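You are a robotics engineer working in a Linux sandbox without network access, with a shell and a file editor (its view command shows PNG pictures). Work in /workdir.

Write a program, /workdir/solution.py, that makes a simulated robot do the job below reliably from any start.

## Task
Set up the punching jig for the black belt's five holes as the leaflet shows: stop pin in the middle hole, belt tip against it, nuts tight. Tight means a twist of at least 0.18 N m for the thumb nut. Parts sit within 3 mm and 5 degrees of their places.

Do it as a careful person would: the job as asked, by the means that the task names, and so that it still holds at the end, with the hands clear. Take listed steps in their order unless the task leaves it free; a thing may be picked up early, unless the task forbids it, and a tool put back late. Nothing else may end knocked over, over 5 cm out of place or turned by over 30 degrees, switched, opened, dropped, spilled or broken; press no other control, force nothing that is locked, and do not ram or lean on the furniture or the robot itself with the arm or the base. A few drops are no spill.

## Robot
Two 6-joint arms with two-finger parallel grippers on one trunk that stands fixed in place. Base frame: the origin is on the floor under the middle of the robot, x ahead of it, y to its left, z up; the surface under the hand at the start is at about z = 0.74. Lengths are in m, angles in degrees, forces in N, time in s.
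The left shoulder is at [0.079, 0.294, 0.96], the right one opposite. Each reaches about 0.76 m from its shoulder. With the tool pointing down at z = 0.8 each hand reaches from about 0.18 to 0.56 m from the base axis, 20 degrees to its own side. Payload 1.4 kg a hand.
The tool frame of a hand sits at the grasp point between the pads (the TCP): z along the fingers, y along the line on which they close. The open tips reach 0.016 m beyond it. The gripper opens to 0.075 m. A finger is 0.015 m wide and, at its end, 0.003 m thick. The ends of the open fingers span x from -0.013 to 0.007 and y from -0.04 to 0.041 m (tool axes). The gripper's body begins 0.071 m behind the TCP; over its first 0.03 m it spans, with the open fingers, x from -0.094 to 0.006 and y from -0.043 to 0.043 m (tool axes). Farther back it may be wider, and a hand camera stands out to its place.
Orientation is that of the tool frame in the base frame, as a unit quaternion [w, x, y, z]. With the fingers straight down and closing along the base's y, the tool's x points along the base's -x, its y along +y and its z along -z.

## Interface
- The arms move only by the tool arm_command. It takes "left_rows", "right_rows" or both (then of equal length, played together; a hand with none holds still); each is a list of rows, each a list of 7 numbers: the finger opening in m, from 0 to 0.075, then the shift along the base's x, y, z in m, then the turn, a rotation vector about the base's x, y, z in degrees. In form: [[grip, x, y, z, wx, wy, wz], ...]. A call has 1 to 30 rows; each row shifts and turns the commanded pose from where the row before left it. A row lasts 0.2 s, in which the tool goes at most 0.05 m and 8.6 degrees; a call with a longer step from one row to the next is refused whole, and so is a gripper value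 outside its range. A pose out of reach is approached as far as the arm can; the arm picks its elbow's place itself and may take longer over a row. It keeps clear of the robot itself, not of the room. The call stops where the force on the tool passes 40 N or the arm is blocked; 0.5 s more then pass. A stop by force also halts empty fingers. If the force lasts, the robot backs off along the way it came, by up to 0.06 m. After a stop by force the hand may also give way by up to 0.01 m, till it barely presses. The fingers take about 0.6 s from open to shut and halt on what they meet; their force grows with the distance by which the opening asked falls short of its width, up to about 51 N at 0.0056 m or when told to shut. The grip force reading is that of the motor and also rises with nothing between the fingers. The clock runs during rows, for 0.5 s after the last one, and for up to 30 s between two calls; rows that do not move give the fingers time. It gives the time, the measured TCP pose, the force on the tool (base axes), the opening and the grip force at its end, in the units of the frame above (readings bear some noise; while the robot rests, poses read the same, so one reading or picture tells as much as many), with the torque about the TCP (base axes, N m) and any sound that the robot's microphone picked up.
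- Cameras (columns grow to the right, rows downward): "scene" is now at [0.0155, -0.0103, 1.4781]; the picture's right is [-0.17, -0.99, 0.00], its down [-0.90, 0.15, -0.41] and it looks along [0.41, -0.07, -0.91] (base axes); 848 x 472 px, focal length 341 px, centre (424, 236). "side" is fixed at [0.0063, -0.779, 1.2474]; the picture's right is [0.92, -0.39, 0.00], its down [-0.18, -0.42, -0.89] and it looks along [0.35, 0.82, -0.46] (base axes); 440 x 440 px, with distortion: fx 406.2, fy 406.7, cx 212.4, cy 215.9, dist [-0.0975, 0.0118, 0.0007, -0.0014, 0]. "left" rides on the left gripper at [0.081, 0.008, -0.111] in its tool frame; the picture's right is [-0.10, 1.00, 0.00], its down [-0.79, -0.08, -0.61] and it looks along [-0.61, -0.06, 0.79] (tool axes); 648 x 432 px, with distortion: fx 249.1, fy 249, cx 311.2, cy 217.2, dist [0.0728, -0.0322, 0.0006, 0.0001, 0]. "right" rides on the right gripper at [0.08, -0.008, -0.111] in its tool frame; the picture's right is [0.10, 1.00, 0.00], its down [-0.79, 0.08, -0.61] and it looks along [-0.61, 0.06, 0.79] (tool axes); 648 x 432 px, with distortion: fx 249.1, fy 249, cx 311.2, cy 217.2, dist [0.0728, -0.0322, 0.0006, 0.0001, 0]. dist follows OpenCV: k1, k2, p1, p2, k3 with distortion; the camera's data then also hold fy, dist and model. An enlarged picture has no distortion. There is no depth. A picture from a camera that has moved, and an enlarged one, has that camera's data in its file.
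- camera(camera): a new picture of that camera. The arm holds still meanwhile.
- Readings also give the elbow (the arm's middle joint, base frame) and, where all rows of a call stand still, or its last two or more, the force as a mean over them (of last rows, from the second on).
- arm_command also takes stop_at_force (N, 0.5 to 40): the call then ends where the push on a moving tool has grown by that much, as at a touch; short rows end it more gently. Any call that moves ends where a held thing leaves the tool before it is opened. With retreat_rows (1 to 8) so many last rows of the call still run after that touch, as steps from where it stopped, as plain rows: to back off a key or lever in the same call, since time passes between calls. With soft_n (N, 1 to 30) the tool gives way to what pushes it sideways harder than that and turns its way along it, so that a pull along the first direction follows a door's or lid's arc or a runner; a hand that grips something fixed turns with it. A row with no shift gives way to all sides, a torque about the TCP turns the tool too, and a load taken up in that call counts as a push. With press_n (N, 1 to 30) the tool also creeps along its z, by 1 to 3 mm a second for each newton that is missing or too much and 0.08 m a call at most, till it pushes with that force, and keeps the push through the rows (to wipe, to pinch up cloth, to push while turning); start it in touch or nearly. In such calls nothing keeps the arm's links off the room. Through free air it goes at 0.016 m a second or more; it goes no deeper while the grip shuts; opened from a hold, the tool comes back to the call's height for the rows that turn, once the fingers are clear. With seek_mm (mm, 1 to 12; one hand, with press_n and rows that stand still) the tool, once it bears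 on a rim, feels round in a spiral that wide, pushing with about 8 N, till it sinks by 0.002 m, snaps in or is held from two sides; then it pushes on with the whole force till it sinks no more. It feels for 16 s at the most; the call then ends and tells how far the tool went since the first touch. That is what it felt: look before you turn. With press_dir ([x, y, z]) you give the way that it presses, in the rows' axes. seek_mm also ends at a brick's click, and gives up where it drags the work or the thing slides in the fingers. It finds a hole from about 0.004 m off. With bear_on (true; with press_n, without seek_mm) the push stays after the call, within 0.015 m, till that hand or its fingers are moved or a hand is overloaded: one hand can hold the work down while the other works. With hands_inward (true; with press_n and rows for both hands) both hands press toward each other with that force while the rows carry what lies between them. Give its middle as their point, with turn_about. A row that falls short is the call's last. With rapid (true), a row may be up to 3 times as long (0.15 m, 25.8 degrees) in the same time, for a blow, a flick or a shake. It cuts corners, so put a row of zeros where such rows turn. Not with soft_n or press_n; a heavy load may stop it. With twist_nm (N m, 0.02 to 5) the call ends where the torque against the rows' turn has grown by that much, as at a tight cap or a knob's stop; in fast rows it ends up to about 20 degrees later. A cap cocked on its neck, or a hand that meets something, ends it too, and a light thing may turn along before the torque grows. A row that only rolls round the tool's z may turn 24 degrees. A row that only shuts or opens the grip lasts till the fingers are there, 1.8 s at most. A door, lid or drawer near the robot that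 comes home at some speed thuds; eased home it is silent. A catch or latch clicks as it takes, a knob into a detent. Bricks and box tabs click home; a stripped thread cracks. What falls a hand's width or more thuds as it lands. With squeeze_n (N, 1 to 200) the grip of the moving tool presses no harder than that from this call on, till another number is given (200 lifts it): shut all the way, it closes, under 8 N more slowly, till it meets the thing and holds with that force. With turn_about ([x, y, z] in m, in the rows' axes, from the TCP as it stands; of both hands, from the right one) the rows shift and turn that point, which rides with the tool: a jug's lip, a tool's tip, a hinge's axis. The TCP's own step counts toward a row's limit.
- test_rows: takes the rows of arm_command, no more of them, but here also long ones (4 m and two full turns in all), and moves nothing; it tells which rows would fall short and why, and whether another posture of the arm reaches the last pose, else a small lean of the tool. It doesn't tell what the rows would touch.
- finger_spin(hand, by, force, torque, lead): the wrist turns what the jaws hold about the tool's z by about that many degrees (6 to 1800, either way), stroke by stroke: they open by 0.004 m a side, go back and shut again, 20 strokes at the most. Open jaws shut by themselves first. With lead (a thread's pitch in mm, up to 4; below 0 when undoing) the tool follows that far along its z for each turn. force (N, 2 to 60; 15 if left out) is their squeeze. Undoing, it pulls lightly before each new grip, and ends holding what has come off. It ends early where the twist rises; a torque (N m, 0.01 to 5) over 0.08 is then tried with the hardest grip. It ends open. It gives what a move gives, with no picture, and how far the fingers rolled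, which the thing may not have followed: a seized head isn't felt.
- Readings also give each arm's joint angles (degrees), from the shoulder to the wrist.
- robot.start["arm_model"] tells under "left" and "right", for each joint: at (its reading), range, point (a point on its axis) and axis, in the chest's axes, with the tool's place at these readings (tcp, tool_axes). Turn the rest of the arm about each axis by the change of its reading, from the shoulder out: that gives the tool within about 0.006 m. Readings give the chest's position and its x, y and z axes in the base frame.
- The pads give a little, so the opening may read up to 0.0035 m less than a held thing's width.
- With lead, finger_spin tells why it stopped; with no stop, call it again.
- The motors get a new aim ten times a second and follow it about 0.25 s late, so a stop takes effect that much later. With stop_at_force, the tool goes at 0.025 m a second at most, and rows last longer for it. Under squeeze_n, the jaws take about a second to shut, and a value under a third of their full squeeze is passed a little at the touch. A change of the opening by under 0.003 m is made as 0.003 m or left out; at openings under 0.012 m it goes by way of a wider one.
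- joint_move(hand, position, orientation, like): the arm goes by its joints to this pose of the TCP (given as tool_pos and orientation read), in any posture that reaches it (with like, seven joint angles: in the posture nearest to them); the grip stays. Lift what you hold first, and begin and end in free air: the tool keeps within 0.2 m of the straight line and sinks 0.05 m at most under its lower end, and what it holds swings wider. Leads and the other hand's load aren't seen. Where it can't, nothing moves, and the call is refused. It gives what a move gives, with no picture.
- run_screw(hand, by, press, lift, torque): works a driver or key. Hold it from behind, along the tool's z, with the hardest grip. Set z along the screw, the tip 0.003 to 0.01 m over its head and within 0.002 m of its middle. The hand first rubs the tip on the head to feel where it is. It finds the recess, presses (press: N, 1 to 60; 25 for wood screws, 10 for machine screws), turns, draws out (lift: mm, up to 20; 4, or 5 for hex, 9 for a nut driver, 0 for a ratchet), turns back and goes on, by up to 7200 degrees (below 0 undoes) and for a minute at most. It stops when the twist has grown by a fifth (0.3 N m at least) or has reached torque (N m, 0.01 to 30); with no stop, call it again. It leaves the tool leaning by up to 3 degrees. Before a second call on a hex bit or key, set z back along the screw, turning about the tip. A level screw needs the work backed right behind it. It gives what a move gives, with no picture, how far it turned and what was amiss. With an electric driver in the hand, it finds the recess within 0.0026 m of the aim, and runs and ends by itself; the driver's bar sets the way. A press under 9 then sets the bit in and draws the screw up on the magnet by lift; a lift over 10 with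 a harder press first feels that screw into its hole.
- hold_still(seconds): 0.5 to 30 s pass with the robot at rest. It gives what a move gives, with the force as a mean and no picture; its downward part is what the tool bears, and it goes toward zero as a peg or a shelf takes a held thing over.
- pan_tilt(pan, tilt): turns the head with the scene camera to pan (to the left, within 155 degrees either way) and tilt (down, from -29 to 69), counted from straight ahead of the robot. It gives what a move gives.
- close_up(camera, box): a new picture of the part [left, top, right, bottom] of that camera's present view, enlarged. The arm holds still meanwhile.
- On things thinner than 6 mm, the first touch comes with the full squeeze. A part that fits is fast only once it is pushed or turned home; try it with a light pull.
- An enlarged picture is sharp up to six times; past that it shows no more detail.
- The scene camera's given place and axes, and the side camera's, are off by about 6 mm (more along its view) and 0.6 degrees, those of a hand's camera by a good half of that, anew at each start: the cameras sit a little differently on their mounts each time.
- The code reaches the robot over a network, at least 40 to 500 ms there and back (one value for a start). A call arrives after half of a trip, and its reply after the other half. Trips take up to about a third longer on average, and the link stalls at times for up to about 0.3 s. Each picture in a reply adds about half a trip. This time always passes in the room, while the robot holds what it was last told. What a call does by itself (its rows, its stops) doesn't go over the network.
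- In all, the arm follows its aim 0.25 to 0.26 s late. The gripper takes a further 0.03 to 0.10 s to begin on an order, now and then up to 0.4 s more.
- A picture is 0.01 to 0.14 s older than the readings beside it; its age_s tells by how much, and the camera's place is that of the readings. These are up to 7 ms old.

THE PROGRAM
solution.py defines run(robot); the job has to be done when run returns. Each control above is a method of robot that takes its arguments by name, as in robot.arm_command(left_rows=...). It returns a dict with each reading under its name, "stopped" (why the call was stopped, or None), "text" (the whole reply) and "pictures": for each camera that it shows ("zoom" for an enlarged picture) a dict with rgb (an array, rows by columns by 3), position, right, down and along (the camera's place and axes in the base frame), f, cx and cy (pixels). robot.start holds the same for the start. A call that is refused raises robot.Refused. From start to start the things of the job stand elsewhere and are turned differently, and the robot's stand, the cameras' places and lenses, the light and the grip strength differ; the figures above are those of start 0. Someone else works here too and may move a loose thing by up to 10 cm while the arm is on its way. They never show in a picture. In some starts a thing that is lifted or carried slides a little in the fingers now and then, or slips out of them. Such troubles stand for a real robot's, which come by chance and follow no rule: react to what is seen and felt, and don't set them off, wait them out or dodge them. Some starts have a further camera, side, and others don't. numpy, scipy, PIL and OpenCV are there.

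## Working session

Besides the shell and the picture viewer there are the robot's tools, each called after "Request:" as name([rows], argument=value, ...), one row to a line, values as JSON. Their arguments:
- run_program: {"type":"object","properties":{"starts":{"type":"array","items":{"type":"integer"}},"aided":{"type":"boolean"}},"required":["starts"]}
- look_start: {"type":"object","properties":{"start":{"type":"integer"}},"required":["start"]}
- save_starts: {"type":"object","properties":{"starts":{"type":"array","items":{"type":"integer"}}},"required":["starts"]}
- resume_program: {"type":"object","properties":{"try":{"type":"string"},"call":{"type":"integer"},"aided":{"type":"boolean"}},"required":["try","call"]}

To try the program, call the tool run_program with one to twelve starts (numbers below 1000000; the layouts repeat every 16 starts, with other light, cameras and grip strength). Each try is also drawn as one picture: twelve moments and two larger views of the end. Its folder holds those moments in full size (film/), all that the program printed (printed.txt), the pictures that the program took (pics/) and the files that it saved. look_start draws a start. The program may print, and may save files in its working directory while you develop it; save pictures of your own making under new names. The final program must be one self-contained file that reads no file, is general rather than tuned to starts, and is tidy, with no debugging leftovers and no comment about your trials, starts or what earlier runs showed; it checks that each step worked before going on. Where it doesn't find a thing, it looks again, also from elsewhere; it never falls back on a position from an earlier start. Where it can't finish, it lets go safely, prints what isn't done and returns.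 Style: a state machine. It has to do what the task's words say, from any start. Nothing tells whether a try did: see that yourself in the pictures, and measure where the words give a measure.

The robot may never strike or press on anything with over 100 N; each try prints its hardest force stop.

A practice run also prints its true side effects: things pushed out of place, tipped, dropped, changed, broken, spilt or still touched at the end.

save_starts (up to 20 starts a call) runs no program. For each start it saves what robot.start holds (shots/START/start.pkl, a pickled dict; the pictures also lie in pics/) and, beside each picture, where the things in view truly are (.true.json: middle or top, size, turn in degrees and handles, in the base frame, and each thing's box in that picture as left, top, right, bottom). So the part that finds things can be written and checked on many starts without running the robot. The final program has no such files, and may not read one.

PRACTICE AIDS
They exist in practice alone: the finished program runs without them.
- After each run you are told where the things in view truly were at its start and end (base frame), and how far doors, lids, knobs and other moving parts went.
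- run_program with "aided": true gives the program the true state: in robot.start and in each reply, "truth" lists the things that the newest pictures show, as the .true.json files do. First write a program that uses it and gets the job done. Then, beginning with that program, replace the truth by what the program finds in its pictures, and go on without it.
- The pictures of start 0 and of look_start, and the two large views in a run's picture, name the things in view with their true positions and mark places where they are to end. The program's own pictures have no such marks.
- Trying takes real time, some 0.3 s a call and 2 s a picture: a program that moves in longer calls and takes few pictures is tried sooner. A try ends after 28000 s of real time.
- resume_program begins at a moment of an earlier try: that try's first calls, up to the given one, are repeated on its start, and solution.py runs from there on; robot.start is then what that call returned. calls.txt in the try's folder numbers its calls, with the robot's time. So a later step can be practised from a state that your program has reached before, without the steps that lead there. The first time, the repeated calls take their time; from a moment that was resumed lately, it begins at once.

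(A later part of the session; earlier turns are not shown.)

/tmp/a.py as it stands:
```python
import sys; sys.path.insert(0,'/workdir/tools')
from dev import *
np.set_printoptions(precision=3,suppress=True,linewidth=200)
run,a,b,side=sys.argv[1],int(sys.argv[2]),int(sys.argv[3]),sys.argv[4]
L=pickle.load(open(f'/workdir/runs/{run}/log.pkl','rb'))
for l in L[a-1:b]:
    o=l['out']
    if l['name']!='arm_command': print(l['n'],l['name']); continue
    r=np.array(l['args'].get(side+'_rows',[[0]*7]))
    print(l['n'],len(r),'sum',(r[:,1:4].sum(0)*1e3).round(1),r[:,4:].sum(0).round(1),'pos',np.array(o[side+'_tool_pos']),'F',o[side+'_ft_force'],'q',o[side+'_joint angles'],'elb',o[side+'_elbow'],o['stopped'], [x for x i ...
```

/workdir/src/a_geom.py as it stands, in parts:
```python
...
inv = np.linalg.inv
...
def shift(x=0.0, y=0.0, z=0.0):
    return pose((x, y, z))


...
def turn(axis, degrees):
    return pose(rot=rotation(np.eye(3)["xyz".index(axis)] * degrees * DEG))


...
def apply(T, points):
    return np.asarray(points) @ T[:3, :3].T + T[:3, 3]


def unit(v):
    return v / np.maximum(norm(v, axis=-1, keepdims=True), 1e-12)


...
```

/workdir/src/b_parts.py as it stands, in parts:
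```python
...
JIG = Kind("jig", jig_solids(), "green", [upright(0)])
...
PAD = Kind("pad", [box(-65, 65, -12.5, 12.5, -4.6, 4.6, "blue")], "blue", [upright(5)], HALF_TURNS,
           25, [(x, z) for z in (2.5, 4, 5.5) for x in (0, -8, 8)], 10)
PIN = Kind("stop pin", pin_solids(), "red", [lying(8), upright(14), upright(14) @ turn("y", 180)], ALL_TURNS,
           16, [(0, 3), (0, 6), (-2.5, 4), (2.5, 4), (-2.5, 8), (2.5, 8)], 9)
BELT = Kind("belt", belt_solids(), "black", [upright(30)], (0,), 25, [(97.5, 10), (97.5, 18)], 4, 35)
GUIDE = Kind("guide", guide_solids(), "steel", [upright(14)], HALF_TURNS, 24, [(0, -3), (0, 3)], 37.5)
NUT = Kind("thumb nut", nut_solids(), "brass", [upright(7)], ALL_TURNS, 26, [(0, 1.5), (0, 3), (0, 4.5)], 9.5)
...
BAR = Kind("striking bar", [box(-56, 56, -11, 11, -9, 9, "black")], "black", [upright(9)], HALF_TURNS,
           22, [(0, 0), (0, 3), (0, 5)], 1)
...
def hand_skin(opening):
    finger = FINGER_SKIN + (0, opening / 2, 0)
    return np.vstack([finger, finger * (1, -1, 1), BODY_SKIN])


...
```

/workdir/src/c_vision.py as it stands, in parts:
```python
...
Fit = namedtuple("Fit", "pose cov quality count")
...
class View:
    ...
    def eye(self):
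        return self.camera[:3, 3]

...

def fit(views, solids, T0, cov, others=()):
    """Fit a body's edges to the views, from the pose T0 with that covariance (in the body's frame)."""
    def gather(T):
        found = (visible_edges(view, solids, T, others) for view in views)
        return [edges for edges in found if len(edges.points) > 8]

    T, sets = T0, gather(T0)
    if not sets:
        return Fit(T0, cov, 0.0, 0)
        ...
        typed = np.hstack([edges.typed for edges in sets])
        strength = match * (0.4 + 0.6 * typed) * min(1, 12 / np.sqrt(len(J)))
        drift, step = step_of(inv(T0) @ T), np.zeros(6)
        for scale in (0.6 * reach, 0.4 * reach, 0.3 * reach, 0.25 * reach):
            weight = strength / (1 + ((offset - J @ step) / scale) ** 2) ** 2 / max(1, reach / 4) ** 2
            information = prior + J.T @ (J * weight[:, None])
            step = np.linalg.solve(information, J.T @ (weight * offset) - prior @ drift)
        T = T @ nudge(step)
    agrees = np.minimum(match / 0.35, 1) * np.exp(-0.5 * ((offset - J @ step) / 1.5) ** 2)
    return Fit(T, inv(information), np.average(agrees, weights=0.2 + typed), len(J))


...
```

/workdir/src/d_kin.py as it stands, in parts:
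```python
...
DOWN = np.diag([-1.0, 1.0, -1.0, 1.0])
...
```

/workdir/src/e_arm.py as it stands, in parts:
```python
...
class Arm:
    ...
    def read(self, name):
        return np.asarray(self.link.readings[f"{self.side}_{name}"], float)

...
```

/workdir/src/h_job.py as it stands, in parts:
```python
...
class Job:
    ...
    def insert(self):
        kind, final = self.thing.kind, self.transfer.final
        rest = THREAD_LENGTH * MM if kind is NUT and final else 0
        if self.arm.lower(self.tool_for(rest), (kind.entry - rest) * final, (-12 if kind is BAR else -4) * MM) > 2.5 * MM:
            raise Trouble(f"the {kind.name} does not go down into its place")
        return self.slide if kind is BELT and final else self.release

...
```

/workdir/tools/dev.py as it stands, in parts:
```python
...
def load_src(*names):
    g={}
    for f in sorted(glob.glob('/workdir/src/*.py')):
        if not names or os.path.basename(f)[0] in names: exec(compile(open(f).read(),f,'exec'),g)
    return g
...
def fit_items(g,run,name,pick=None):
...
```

View /tmp/m.png

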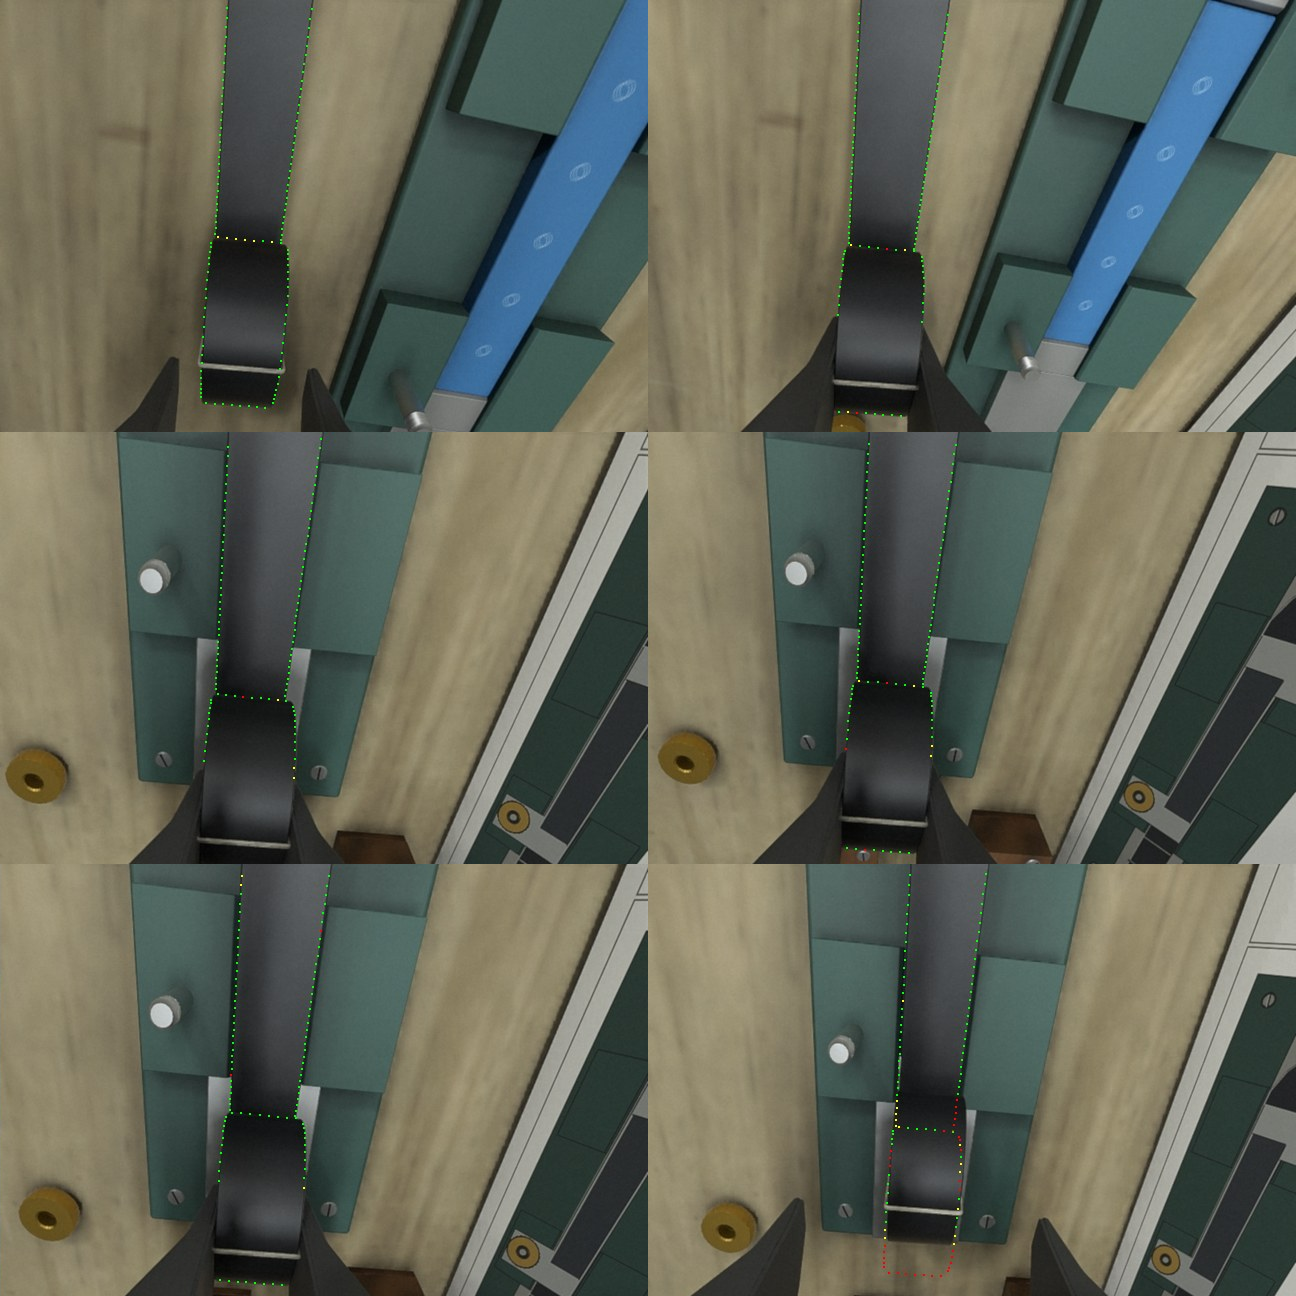

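```bash
cd /workdir && grep -n "plan\b\|TROUBLE\|lower" runs/015_start0/debug.txt | cut -c1-170 | head -24; N=$(grep "TROUBLE" runs/015_start0/debug.txt | head -1 | cut -d' ' -f1); python /tmp/a.py 015_start0 $((N-10)) $N right | cut -c1-200; grep -l test_rows runs/*/calls.txt; grep -h "short" runs/009_start10/printed.txt | head -30 | cut -c1-260
```

```text
61:59 == plan None t=106
62:59    plan left tilt -0 pinch [-8.   0.   2.5] open 0.039 final True [ -7.  48.  88.  43.  -0. -44.] [-47.  61.  61.  58.  -0. -43.]
74:69   lower -> -0.9 off [-0.27 -0.07 -0.89]
102:99   lower -> 0.5 off [-0.11 -0.72  0.97]
119:115 == plan pad t=173
120:115    plan right tilt -0 pinch [0. 0. 3.] open 0.03 final True [ 12.  35. 110.  34.  -0.  93.] [ 45.  67.  47.  66.  -0. -90.]
134:127   lower -> -0.3 off [ 0.13  0.27 -0.27]
158:152   lower -> -0.4 off [ 0.11 -0.01 -0.02]
170:166 == plan stop pin t=245
171:166    plan right tilt -20 pinch [97.5  0.  10. ] open 0.039 final True [ 50.  28. 125.  45.  -7.  20.] [ 38.  47.  84.  62. -16.  50.]
184:182   lower -> 20.5 off [ 0.16 -0.62 26.87]
185:182    TROUBLE the fingers can't get down to the belt
196:194 == plan belt t=279
197:194    plan right tilt -20 pinch [97.5  0.  10. ] open 0.039 final True [ 50.  28. 125.  45.  -7.  20.] [ 38.  47.  84.  62. -16.  50.]
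210:210   lower -> 20.5 off [-0.15 -0.61 27.93]
211:210    TROUBLE the fingers can't get down to the belt
222:222 == plan belt t=321
223:222    plan right tilt -20 pinch [97.5  0.  10. ] open 0.039 final True [ 50.  28. 125.  45.  -7.  20.] [ 38.  47.  84.  62. -16.  50.]
236:236   lower -> 21.7 off [-0.01 -0.6  28.52]
237:236    TROUBLE the fingers can't get down to the belt
248:248 == plan belt t=361
249:248    plan right tilt -20 pinch [97.5  0.  10. ] open 0.039 final True [ 50.  28. 125.  45.  -7.  20.] [ 38.  47.  84.  62. -16.  50.]
262:262   lower -> 22.9 off [-0.12 -0.34 31.17]
263:262    TROUBLE the fingers can't get down to the belt
172 close_up
173 3 sum [ -5.6   2.  -35.8] [ 0.   0.2 -0.3] pos [ 0.207 -0.163  0.853] F [0.2, 0.0, 0.9] q [51.4, 16.2, 0.0, 121.9, 57.2, 95.2, -18.8] elb [0.118, -0.227, 1.2138] None ["right hand out of reach, ap
174 3 sum [ -4.8   2.3 -35.6] [ 0.1  0.1 -0.4] pos [ 0.202 -0.16   0.818] F [0.4, -0.7, 0.9] q [52.5, 21.1, 0.0, 125.0, 49.3, 94.9, -17.4] elb [0.1301, -0.209, 1.2059] None []
175 2 sum [-0.1 -0.4 -0.6] [ 0.1  0.2 -0. ] pos [ 0.202 -0.16   0.817] F [-0.1, -0.8, 0.4] q [52.3, 21.4, 0.0, 124.9, 49.4, 94.7, -17.4] elb [0.1309, -0.2079, 1.2061] None []
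176 close_up
177 2 sum [ 0.4 -0.3  0.6] [ 0.1 -0.1  0. ] pos [ 0.202 -0.161  0.817] F [0.2, 1.0, -0.3] q [52.1, 21.1, 0.0, 125.2, 49.1, 94.6, -17.6] elb [0.1308, -0.2089, 1.2061] None []
178 2 sum [-0. -0. -5.] [-0.1 -0.   0. ] pos [ 0.203 -0.161  0.813] F [-0.6, 0.7, 0.0] q [52.0, 21.5, 0.0, 125.5, 48.2, 94.6, -17.6] elb [0.132, -0.2079, 1.2058] None []
179 2 sum [-0.2  0.1 -5. ] [-0.1  0.   0.1] pos [ 0.202 -0.161  0.808] F [-1.0, -0.8, 0.6] q [52.1, 22.3, 0.0, 125.9, 47.0, 94.6, -17.5] elb [0.134, -0.205, 1.2041] None []
180 2 sum [-0.   0.1 -5. ] [-0.1  0.   0. ] pos [ 0.202 -0.161  0.806] F [-0.3, -0.3, 1.0] q [52.0, 22.8, 0.0, 126.0, 46.5, 94.6, -17.5] elb [0.1351, -0.204, 1.2029] None []
181 2 sum [-0.1  0.  -5. ] [-0.1  0.   0.1] pos [ 0.202 -0.161  0.806] F [-0.7, 0.4, 0.2] q [52.0, 22.8, 0.0, 126.0, 46.5, 94.6, -17.5] elb [0.1351, -0.204, 1.2029] None ["right hand out of reach, app
182 2 sum [0.  0.  7.8] [ 0. -0.  0.] pos [ 0.202 -0.161  0.812] F [0.0, 1.2, -2.5] q [52.0, 21.6, 0.0, 125.7, 47.9, 94.6, -17.6] elb [0.132, -0.2079, 1.205] None []
runs/004_start1/calls.txt
runs/009_start10/calls.txt
0 0 0.755 camz 0.873 own 0.167 right hand would fall short: row 16, 17, 18, 19, 20, 21, 22, 23, 24, 25, 26, 27, 28, 29, 30 (row 16: the arm would meet the robot's body; short by 0.007 m and 0.0 degrees; no clear posture reaches the last pose from here)
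0 0 0.79 camz 0.908 own 0.153 right hand would fall short: row 19, 20, 21, 22, 23, 24, 25, 26, 27, 28, 29, 30 (row 19: the arm would meet the robot's body; short by 0.003 m and 0.0
0 0 0.83 camz 0.948 own 0.111 right hand would fall short: row 16, 17, 18, 19, 20, 21, 22, 23, 24, 25, 26, 27, 28, 29, 30 (row 16: the arm would meet the robot's body; short by 0.0
0 0 0.87 camz 0.988 own 0.097 right hand would fall short: row 20, 21, 22, 23, 24, 25, 26, 27, 28, 29, 30 (row 20: the arm would meet the robot's body; short by 0.009 m and 0.0 deg
0 0 0.91 camz 1.028 own 0.097 right hand would fall short: row 26, 27, 28, 29, 30 (row 26: the arm would meet the robot's body; short by 0.007 m and 0.0 degrees; no clear posture r
0 -30 0.755 camz 0.900 own 0.097 right hand would fall short: row 24, 25, 26, 27, 28, 29, 30 (row 24: the arm would meet the robot's body; short by 0.01 m and 0.0 degrees; no clear po
0 -30 0.79 camz 0.935 own 0.097 right hand would fall short: row 21, 22, 23, 24, 25, 26, 27, 28, 29, 30 (row 21: the arm would meet the robot's body; short by 0.01 m and 0.0 degrees;
0 -30 0.83 camz 0.975 own 0.097 right hand would fall short: row 19, 20, 21, 22, 23, 24, 25, 26, 27, 28, 29, 30 (row 19: the arm would meet the robot's body; short by 0.004 m and 0.0
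0 -30 0.87 camz 1.015 own 0.097 right hand would fall short: row 20, 21, 22, 23, 24, 25, 26, 27, 28, 29, 30 (row 20: the arm would meet the robot's body; short by 0.007 m and 0.0 deg
0 -30 0.91 camz 1.055 own 0.097 right hand would fall short: row 29, 30 (row 29: the arm would meet the robot's body; short by 0.009 m and 0.0 degrees; no clear posture reaches the l
45 0 0.755 camz 0.873 own 0.16 right hand would fall short: row 14, 15, 16, 17, 18, 19, 20, 21, 22, 23, 24, 25, 26, 27, 28, 29, 30 (row 14: the arm would meet the robot's body; shor
45 0 0.79 camz 0.908 own 0.139 right hand would fall short: row 14, 15, 16, 17, 18, 19, 20, 21, 22, 23, 24, 25, 26, 27, 28, 29, 30 (row 14: the arm would meet the robot's body; shor
45 0 0.83 camz 0.948 own 0.097 right hand would fall short: row 16, 17, 18, 19, 20, 21, 22, 23, 24, 25, 26, 27, 28, 29, 30 (row 16: the arm would meet the robot's body; short by 0.0
45 0 0.87 camz 0.988 own 0.097 right hand would fall short: row 16, 17, 18, 19, 20, 21, 22, 23, 24, 25, 26, 27, 28, 29, 30 (row 16: the arm would meet the robot's body; short by 0.0
45 0 0.91 camz 1.028 own 0.097 right hand would fall short: row 20, 21, 22, 23, 24, 25, 26, 27, 28, 29, 30 (row 20: the arm would meet the robot's body; short by 0.008 m and 0.0 deg
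45 -30 0.755 camz 0.900 own 0.097 right hand would fall short: row 17, 18, 19, 20, 21, 22, 23, 24, 25, 26, 27, 28, 29, 30 (row 17: the arm would meet the robot's body; short by 0.006 m
45 -30 0.79 camz 0.935 own 0.097 right hand would fall short: row 16, 17, 18, 19, 20, 21, 22, 23, 24, 25, 26, 27, 28, 29, 30 (row 16: the arm would meet the robot's body; short by 0.0
45 -30 0.83 camz 0.975 own 0.097 right hand would fall short: row 16, 17, 18, 19, 20, 21, 22, 23, 24, 25, 26, 27, 28, 29, 30 (row 16: the arm would meet the robot's body; short by 0.0
45 -30 0.87 camz 1.015 own 0.097 right hand would fall short: row 16, 17, 18, 19, 20, 21, 22, 23, 24, 25, 26, 27, 28, 29, 30 (row 16: the arm would meet the robot's body; short by 0.0
45 -30 0.91 camz 1.055 own 0.097 right hand would fall short: row 30 (row 30: the arm would meet the robot's body; short by 0.009 m and 0.0 degrees; no clear posture reaches the last 
90 0 0.755 camz 0.873 own 0.181 right hand would fall short: row 12, 13, 14, 15, 16, 17, 18, 19, 20, 21, 22, 23, 24, 25, 26, 27, 28, 29, 30 (row 12: the arm would meet the robot's bo
90 0 0.79 camz 0.908 own 0.16 right hand would fall short: row 12, 13, 14, 15, 16, 17, 18, 19, 20, 21, 22, 23, 24, 25, 26, 27, 28, 29, 30 (row 12: the arm would meet the robot's bo
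90 0 0.83 camz 0.948 own 0.097 right hand would fall short: row 14, 15, 16, 17, 18, 19, 20, 21, 22, 23, 24, 25, 26, 27, 28, 29, 30 (row 14: the arm would meet the robot's body; shor
90 0 0.87 camz 0.988 own 0.097 right hand would fall short: row 16, 17, 18, 19, 20, 21, 22, 23, 24, 25, 26, 27, 28, 29, 30 (row 16: the arm would meet the robot's body; short by 0.0
90 0 0.91 camz 1.028 own 0.097 right hand would fall short: row 24, 25, 26, 27, 28, 29, 30 (row 24: the arm would meet the robot's body; short by 0.007 m and 0.0 degrees; no clear p
-90 0 0.755 camz 0.873 own 0.223 right hand would fall short: row 12, 13, 14, 15, 16, 17, 18, 19, 20, 21, 22, 23, 24, 25, 26, 27, 28, 29, 30 (row 12: the arm would meet the robot's bo
-90 0 0.79 camz 0.908 own 0.209 right hand would fall short: row 12, 13, 14, 15, 16, 17, 18, 19, 20, 21, 22, 23, 24, 25, 26, 27, 28, 29, 30 (row 12: the arm would meet the robot's bo
-90 0 0.83 camz 0.948 own 0.174 right hand would fall short: row 14, 15, 16, 17, 18, 19, 20, 21, 22, 23, 24, 25, 26, 27, 28, 29, 30 (row 14: the arm would meet the robot's body; shor
-90 0 0.87 camz 0.988 own 0.153 right hand would fall short: row 16, 17, 18, 19, 20, 21, 22, 23, 24, 25, 26, 27, 28, 29, 30 (row 16: the arm would meet the robot's body; short by 0.0
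-90 0 0.91 camz 1.028 own 0.16 right hand would fall short: row 18, 19, 20, 21, 22, 23, 24, 25, 26, 27, 28, 29, 30 (row 18: the arm would meet the robot's body; short by 0.009 m and
```

```bash
cd /workdir && cat exp/plate.py; cat runs/009_start10/printed.txt | cut -c1-200 | head -40; python - <<'E'
import pickle,glob
for f in glob.glob('/workdir/runs/*/log.pkl'):
    try: L=pickle.load(open(f,'rb'))
    except Exception as e: continue
    t=[l for l in L if l.get('name')=='test_rows']
    if t: print(f,len(t),{k:v for k,v in t[0]['out'].items()}); 
E
```

```text
def run(robot):
    link=Link(L(robot)); a=Arm(link,'right'); R=a.reading; first=True
    for yaw,tilt in((0,0),(0,-30),(45,0),(45,-30),(90,0),(-90,0),(-45,-30),(110,40),(130,40)):
        for z in (0.755,0.79,0.83,0.87,0.91):
            T=shift(0.3,-0.23,z)@turn('z',yaw)@DOWN@turn('y',-tilt)
            if joint_margin('right',T)<0: continue
            rows=[[0.04,*(T[:3,3]-R[:3,3]),*(rotation_vector(T[:3,:3]@R[:3,:3].T)/DEG)]]+[[0.04,-0.007,0,0,0,0,0]]*29
            o=robot.test_rows(right_rows=[[float(v) for v in r] for r in rows])
            ok=[round(0.3-0.007*k,3) for k in range(30) if joint_margin('right',shift(-0.007*k)@T)>-1]
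            print(yaw,tilt,z,'camz %.3f'%apply(T,[0.085,0,-0.118])[2],'own',ok[-1],o['text'][:420 if first else 150].replace('\n','|')); first=False
0 0 0.755 camz 0.873 own 0.167 right hand would fall short: row 16, 17, 18, 19, 20, 21, 22, 23, 24, 25, 26, 27, 28, 29, 30 (row 16: the arm would meet the robot's body; short by 0.007 m and 0.0 degree
0 0 0.79 camz 0.908 own 0.153 right hand would fall short: row 19, 20, 21, 22, 23, 24, 25, 26, 27, 28, 29, 30 (row 19: the arm would meet the robot's body; short by 0.003 m and 0.0
0 0 0.83 camz 0.948 own 0.111 right hand would fall short: row 16, 17, 18, 19, 20, 21, 22, 23, 24, 25, 26, 27, 28, 29, 30 (row 16: the arm would meet the robot's body; short by 0.0
0 0 0.87 camz 0.988 own 0.097 right hand would fall short: row 20, 21, 22, 23, 24, 25, 26, 27, 28, 29, 30 (row 20: the arm would meet the robot's body; short by 0.009 m and 0.0 deg
0 0 0.91 camz 1.028 own 0.097 right hand would fall short: row 26, 27, 28, 29, 30 (row 26: the arm would meet the robot's body; short by 0.007 m and 0.0 degrees; no clear posture r
0 -30 0.755 camz 0.900 own 0.097 right hand would fall short: row 24, 25, 26, 27, 28, 29, 30 (row 24: the arm would meet the robot's body; short by 0.01 m and 0.0 degrees; no clear po
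0 -30 0.79 camz 0.935 own 0.097 right hand would fall short: row 21, 22, 23, 24, 25, 26, 27, 28, 29, 30 (row 21: the arm would meet the robot's body; short by 0.01 m and 0.0 degrees;
0 -30 0.83 camz 0.975 own 0.097 right hand would fall short: row 19, 20, 21, 22, 23, 24, 25, 26, 27, 28, 29, 30 (row 19: the arm would meet the robot's body; short by 0.004 m and 0.0
0 -30 0.87 camz 1.015 own 0.097 right hand would fall short: row 20, 21, 22, 23, 24, 25, 26, 27, 28, 29, 30 (row 20: the arm would meet the robot's body; short by 0.007 m and 0.0 deg
0 -30 0.91 camz 1.055 own 0.097 right hand would fall short: row 29, 30 (row 29: the arm would meet the robot's body; short by 0.009 m and 0.0 degrees; no clear posture reaches the l
45 0 0.755 camz 0.873 own 0.16 right hand would fall short: row 14, 15, 16, 17, 18, 19, 20, 21, 22, 23, 24, 25, 26, 27, 28, 29, 30 (row 14: the arm would meet the robot's body; shor
45 0 0.79 camz 0.908 own 0.139 right hand would fall short: row 14, 15, 16, 17, 18, 19, 20, 21, 22, 23, 24, 25, 26, 27, 28, 29, 30 (row 14: the arm would meet the robot's body; shor
45 0 0.83 camz 0.948 own 0.097 right hand would fall short: row 16, 17, 18, 19, 20, 21, 22, 23, 24, 25, 26, 27, 28, 29, 30 (row 16: the arm would meet the robot's body; short by 0.0
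45 0 0.87 camz 0.988 own 0.097 right hand would fall short: row 16, 17, 18, 19, 20, 21, 22, 23, 24, 25, 26, 27, 28, 29, 30 (row 16: the arm would meet the robot's body; short by 0.0
45 0 0.91 camz 1.028 own 0.097 right hand would fall short: row 20, 21, 22, 23, 24, 25, 26, 27, 28, 29, 30 (row 20: the arm would meet the robot's body; short by 0.008 m and 0.0 deg
45 -30 0.755 camz 0.900 own 0.097 right hand would fall short: row 17, 18, 19, 20, 21, 22, 23, 24, 25, 26, 27, 28, 29, 30 (row 17: the arm would meet the robot's body; short by 0.006 m
45 -30 0.79 camz 0.935 own 0.097 right hand would fall short: row 16, 17, 18, 19, 20, 21, 22, 23, 24, 25, 26, 27, 28, 29, 30 (row 16: the arm would meet the robot's body; short by 0.0
45 -30 0.83 camz 0.975 own 0.097 right hand would fall short: row 16, 17, 18, 19, 20, 21, 22, 23, 24, 25, 26, 27, 28, 29, 30 (row 16: the arm would meet the robot's body; short by 0.0
45 -30 0.87 camz 1.015 own 0.097 right hand would fall short: row 16, 17, 18, 19, 20, 21, 22, 23, 24, 25, 26, 27, 28, 29, 30 (row 16: the arm would meet the robot's body; short by 0.0
45 -30 0.91 camz 1.055 own 0.097 right hand would fall short: row 30 (row 30: the arm would meet the robot's body; short by 0.009 m and 0.0 degrees; no clear posture reaches the last 
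90 0 0.755 camz 0.873 own 0.181 right hand would fall short: row 12, 13, 14, 15, 16, 17, 18, 19, 20, 21, 22, 23, 24, 25, 26, 27, 28, 29, 30 (row 12: the arm would meet the robot's bo
90 0 0.79 camz 0.908 own 0.16 right hand would fall short: row 12, 13, 14, 15, 16, 17, 18, 19, 20, 21, 22, 23, 24, 25, 26, 27, 28, 29, 30 (row 12: the arm would meet the robot's bo
90 0 0.83 camz 0.948 own 0.097 right hand would fall short: row 14, 15, 16, 17, 18, 19, 20, 21, 22, 23, 24, 25, 26, 27, 28, 29, 30 (row 14: the arm would meet the robot's body; shor
90 0 0.87 camz 0.988 own 0.097 right hand would fall short: row 16, 17, 18, 19, 20, 21, 22, 23, 24, 25, 26, 27, 28, 29, 30 (row 16: the arm would meet the robot's body; short by 0.0
90 0 0.91 camz 1.028 own 0.097 right hand would fall short: row 24, 25, 26, 27, 28, 29, 30 (row 24: the arm would meet the robot's body; short by 0.007 m and 0.0 degrees; no clear p
-90 0 0.755 camz 0.873 own 0.223 right hand would fall short: row 12, 13, 14, 15, 16, 17, 18, 19, 20, 21, 22, 23, 24, 25, 26, 27, 28, 29, 30 (row 12: the arm would meet the robot's bo
-90 0 0.79 camz 0.908 own 0.209 right hand would fall short: row 12, 13, 14, 15, 16, 17, 18, 19, 20, 21, 22, 23, 24, 25, 26, 27, 28, 29, 30 (row 12: the arm would meet the robot's bo
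-90 0 0.83 camz 0.948 own 0.174 right hand would fall short: row 14, 15, 16, 17, 18, 19, 20, 21, 22, 23, 24, 25, 26, 27, 28, 29, 30 (row 14: the arm would meet the robot's body; shor
-90 0 0.87 camz 0.988 own 0.153 right hand would fall short: row 16, 17, 18, 19, 20, 21, 22, 23, 24, 25, 26, 27, 28, 29, 30 (row 16: the arm would meet the robot's body; short by 0.0
-90 0 0.91 camz 1.028 own 0.16 right hand would fall short: row 18, 19, 20, 21, 22, 23, 24, 25, 26, 27, 28, 29, 30 (row 18: the arm would meet the robot's body; short by 0.009 m and
-45 -30 0.755 camz 0.900 own 0.111 right hand would fall short: row 17, 18, 19, 20, 21, 22, 23, 24, 25, 26, 27, 28, 29, 30 (row 17: the arm would meet the robot's body; short by 0.006 m
-45 -30 0.79 camz 0.935 own 0.111 right hand would fall short: row 16, 17, 18, 19, 20, 21, 22, 23, 24, 25, 26, 27, 28, 29, 30 (row 16: the arm would meet the robot's body; short by 0.0
-45 -30 0.83 camz 0.975 own 0.097 right hand would fall short: row 16, 17, 18, 19, 20, 21, 22, 23, 24, 25, 26, 27, 28, 29, 30 (row 16: the arm would meet the robot's body; short by 0.0
-45 -30 0.87 camz 1.015 own 0.097 right hand would fall short: row 16, 17, 18, 19, 20, 21, 22, 23, 24, 25, 26, 27, 28, 29, 30 (row 16: the arm would meet the robot's body; short by 0.0
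-45 -30 0.91 camz 1.055 own 0.097 right hand would fall short: row 23, 24, 25, 26, 27, 28, 29, 30 (row 23: the arm would meet the robot's body; short by 0.008 m and 0.0 degrees; no cle
110 40 0.755 camz 0.791 own 0.181 right hand would fall short: row 11, 12, 13, 14, 15, 16, 17, 18, 19, 20, 21, 22, 23, 24, 25, 26, 27, 28, 29, 30 (row 11: the arm would meet the robot'
110 40 0.79 camz 0.826 own 0.174 right hand would fall short: row 13, 14, 15, 16, 17, 18, 19, 20, 21, 22, 23, 24, 25, 26, 27, 28, 29, 30 (row 13: the arm would meet the robot's body; 
110 40 0.83 camz 0.866 own 0.146 right hand would fall short: row 15, 16, 17, 18, 19, 20, 21, 22, 23, 24, 25, 26, 27, 28, 29, 30 (row 15: the arm would meet the robot's body; short by
110 40 0.87 camz 0.906 own 0.111 right hand would fall short: row 16, 17, 18, 19, 20, 21, 22, 23, 24, 25, 26, 27, 28, 29, 30 (row 16: the arm would meet the robot's body; short by 0.0
110 40 0.91 camz 0.946 own 0.118 right hand would fall short: row 20, 21, 22, 23, 24, 25, 26, 27, 28, 29, 30 (row 20: the arm would meet the robot's body; short by 0.008 m and 0.0 degTraceback (most recent call last):
  File "<stdin>", line 5, in <module>
AttributeError: 'tuple' object has no attribute 'get'
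```

```bash
cd /workdir && python - <<'E'
import re
def sub(f,a,b,n=1):
    s=open(f).read(); assert s.count(a)>=1,(f,a); open(f,'w').write(s.replace(a,b) if n==0 else s.replace(a,b,n))
f='src/c_vision.py'
sub(f,'''    agrees = np.minimum(match / 0.35, 1) * np.exp(-0.5 * ((offset - J @ step) / 1.5) ** 2)
    return Fit(T, inv(information), np.average(agrees, weights=0.2 + typed), len(J))
''','''    agrees = np.minimum(match / 0.35, 1) * np.exp(-0.5 * ((offset - J @ step) / 1.5) ** 2)
    return Fit(T, inv(information), agreement(unit(J[:, :3]), agrees, 0.2 + typed), len(J))
''')
sub(f,'''def fit(views, solids''','''def agreement(normals, agrees, weights):
    """0 to 1: how well the edges agree, as a whole and in the direction in which they do so least."""
    shown, matched = (normals.T @ (normals * w[:, None]) + np.eye(3) for w in (weights, weights * agrees))
    return np.sqrt(np.average(agrees, weights=weights) * np.linalg.eigvals(inv(shown) @ matched).real.min())


def fit(views, solids''')
E
cat > /tmp/q.py <<'E'
import sys; sys.path.insert(0,'/workdir/tools')
from dev import *
g=load_src(); globals().update(g)
np.set_printoptions(precision=2,suppress=True,linewidth=200)
for run in sys.argv[1:]:
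  for name,K in (('pad',PAD),('pin',PIN),('belt',BELT),('guide',GUIDE),('nut',NUT),('jig',JIG),('bar',BAR)):
    F={f['n']:f for f in pickle.load(open(f'/workdir/runs/{run}/fits.pkl','rb'))}
    out=[]
    for views,T,cov,others,_,n in fit_items(g,run,name)[:14]:
        if F[n]['fit'][2]<0.45: continue
        out.append('%d:%.2f>%.2f'%(n,F[n]['fit'][2],fit(views,K.solids,F[n]['T0'],cov,others).quality))
    print(run,name,*out)
E
python /tmp/q.py 015_start2 011_start1
```

```text
015_start2 pad 5:0.95>0.95 6:0.95>0.95 46:0.96>0.93 53:0.95>0.95 54:0.95>0.95 60:0.97>0.94 61:0.96>0.93 62:0.84>0.82 64:0.93>0.93 66:0.94>0.80 68:0.94>0.80
015_start2 pin 7:0.65>0.64 8:0.92>0.90 9:0.64>0.58 10:0.68>0.68 41:0.65>0.64 42:0.91>0.90 43:0.68>0.68 44:0.65>0.60 55:0.65>0.64 56:0.92>0.90 57:0.64>0.60 58:0.68>0.68 75:0.65>0.65 76:0.92>0.91
015_start2 belt 11:0.90>0.90 97:0.96>0.92 98:0.96>0.92 99:0.97>0.89 101:0.95>0.93 103:0.91>0.90 105:0.61>0.35
015_start2 guide 12:0.77>0.70 110:0.78>0.72 111:0.80>0.73 112:0.81>0.80 114:0.80>0.79 116:0.81>0.80 118:0.81>0.79 120:0.81>0.80 122:0.81>0.79 124:0.81>0.79 126:0.81>0.79 128:0.81>0.79 130:0.82>0.80
015_start2 nut 14:0.79>0.78 15:0.79>0.79 16:0.78>0.77 45:0.79>0.79 59:0.79>0.79 79:0.77>0.77 96:0.79>0.79
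015_start2 jig 1:0.88>0.87 19:0.84>0.82 21:0.88>0.82 23:0.85>0.82 25:0.83>0.81 27:0.81>0.75 29:0.89>0.80 31:0.86>0.83 33:0.88>0.87 63:0.81>0.62 65:0.75>0.58 67:0.85>0.76 83:0.78>0.65
015_start2 bar 17:0.94>0.93
011_start1 pad 7:0.95>0.94 63:0.97>0.95 64:0.98>0.95 65:0.95>0.93 67:0.96>0.90 69:0.88>0.66 71:0.91>0.87
011_start1 pin 8:0.93>0.93 9:0.59>0.59 50:0.93>0.93 51:0.60>0.59 78:0.93>0.92 79:0.59>0.59 94:0.92>0.90 95:0.86>0.85 96:0.69>0.67 103:0.68>0.67 104:0.91>0.91 105:0.58>0.56 119:0.76>0.76
011_start1 belt 10:0.89>0.88 11:0.89>0.88 148:0.98>0.97 149:0.97>0.92 150:0.99>0.99 152:0.91>0.85 154:0.87>0.78 156:0.84>0.77
011_start1 guide 12:0.80>0.76 175:0.85>0.80 176:0.86>0.78 177:0.86>0.85 179:0.85>0.84 181:0.85>0.84 183:0.88>0.87
011_start1 nut 13:0.56>0.71 14:0.67>0.75 17:0.50>0.35 19:0.56>0.71 21:0.48>0.33 22:0.49>0.34 25:0.46>0.28 52:0.55>0.71
011_start1 jig 1:0.90>0.89 2:0.90>0.89 28:0.91>0.83 30:0.89>0.87 32:0.87>0.86 34:0.87>0.79 36:0.89>0.80 38:0.89>0.83 40:0.86>0.82 42:0.89>0.88 66:0.78>0.62 68:0.75>0.58
011_start1 bar 26:0.91>0.91
```

```bash
cd /workdir && cat > /tmp/t.py <<'E'
import sys,re; sys.path.insert(0,'/workdir/tools')
from dev import *
g=load_src(); globals().update(g)
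sk=hand_skin(0.04); sk=sk[sk[:,0]<0.01]
for zl,zh,xf in ((0.80,0.90,0.187),(0.76,0.91,0.19),(0.78,0.905,0.19)):
  out=[]
  for line in open('/workdir/runs/009_start10/printed.txt'):
    w=line.split()
    if len(w)<14 or w[3]!='camz': continue
    yaw,tilt,z=int(w[0]),int(w[1]),float(w[2]); row=int(w[13].strip(',')); real=0.3-0.007*(row-2)
    P=apply(shift(0,-0.23,z)@turn('z',yaw)@DOWN@turn('y',-tilt),sk); P=P[(P[:,2]>zl)&(P[:,2]<zh)]
    mine=xf-P[:,0].min() if len(P) else 0
    if z<0.9: out.append('%+d'%round((mine-real)*1000))
    else: out.append('|')
  print(*out)
E
python /tmp/t.py
```

```text
-6 +15 -6 +19 | +21 +21 +19 +26 | +11 +11 +25 +13 | +11 +5 +11 +11 | +4 +4 +18 +20 | +4 +4 +18 +20 | +11 +5 +11 +11 | +8 +22 +23 +16 |
-3 +18 -3 +22 | +47 +36 +22 +29 | +14 +14 +28 +21 | +16 +14 +14 +14 | +7 +7 +21 +28 | +7 +7 +21 +28 | +16 +14 +14 +14 | +11 +25 +28 +22 |
-3 +18 -3 +22 | +36 +35 +22 +29 | +14 +14 +28 +16 | +14 +13 +14 +14 | +7 +7 +21 +26 | +7 +7 +21 +26 | +14 +13 +14 +14 | +11 +25 +26 +21 |
```

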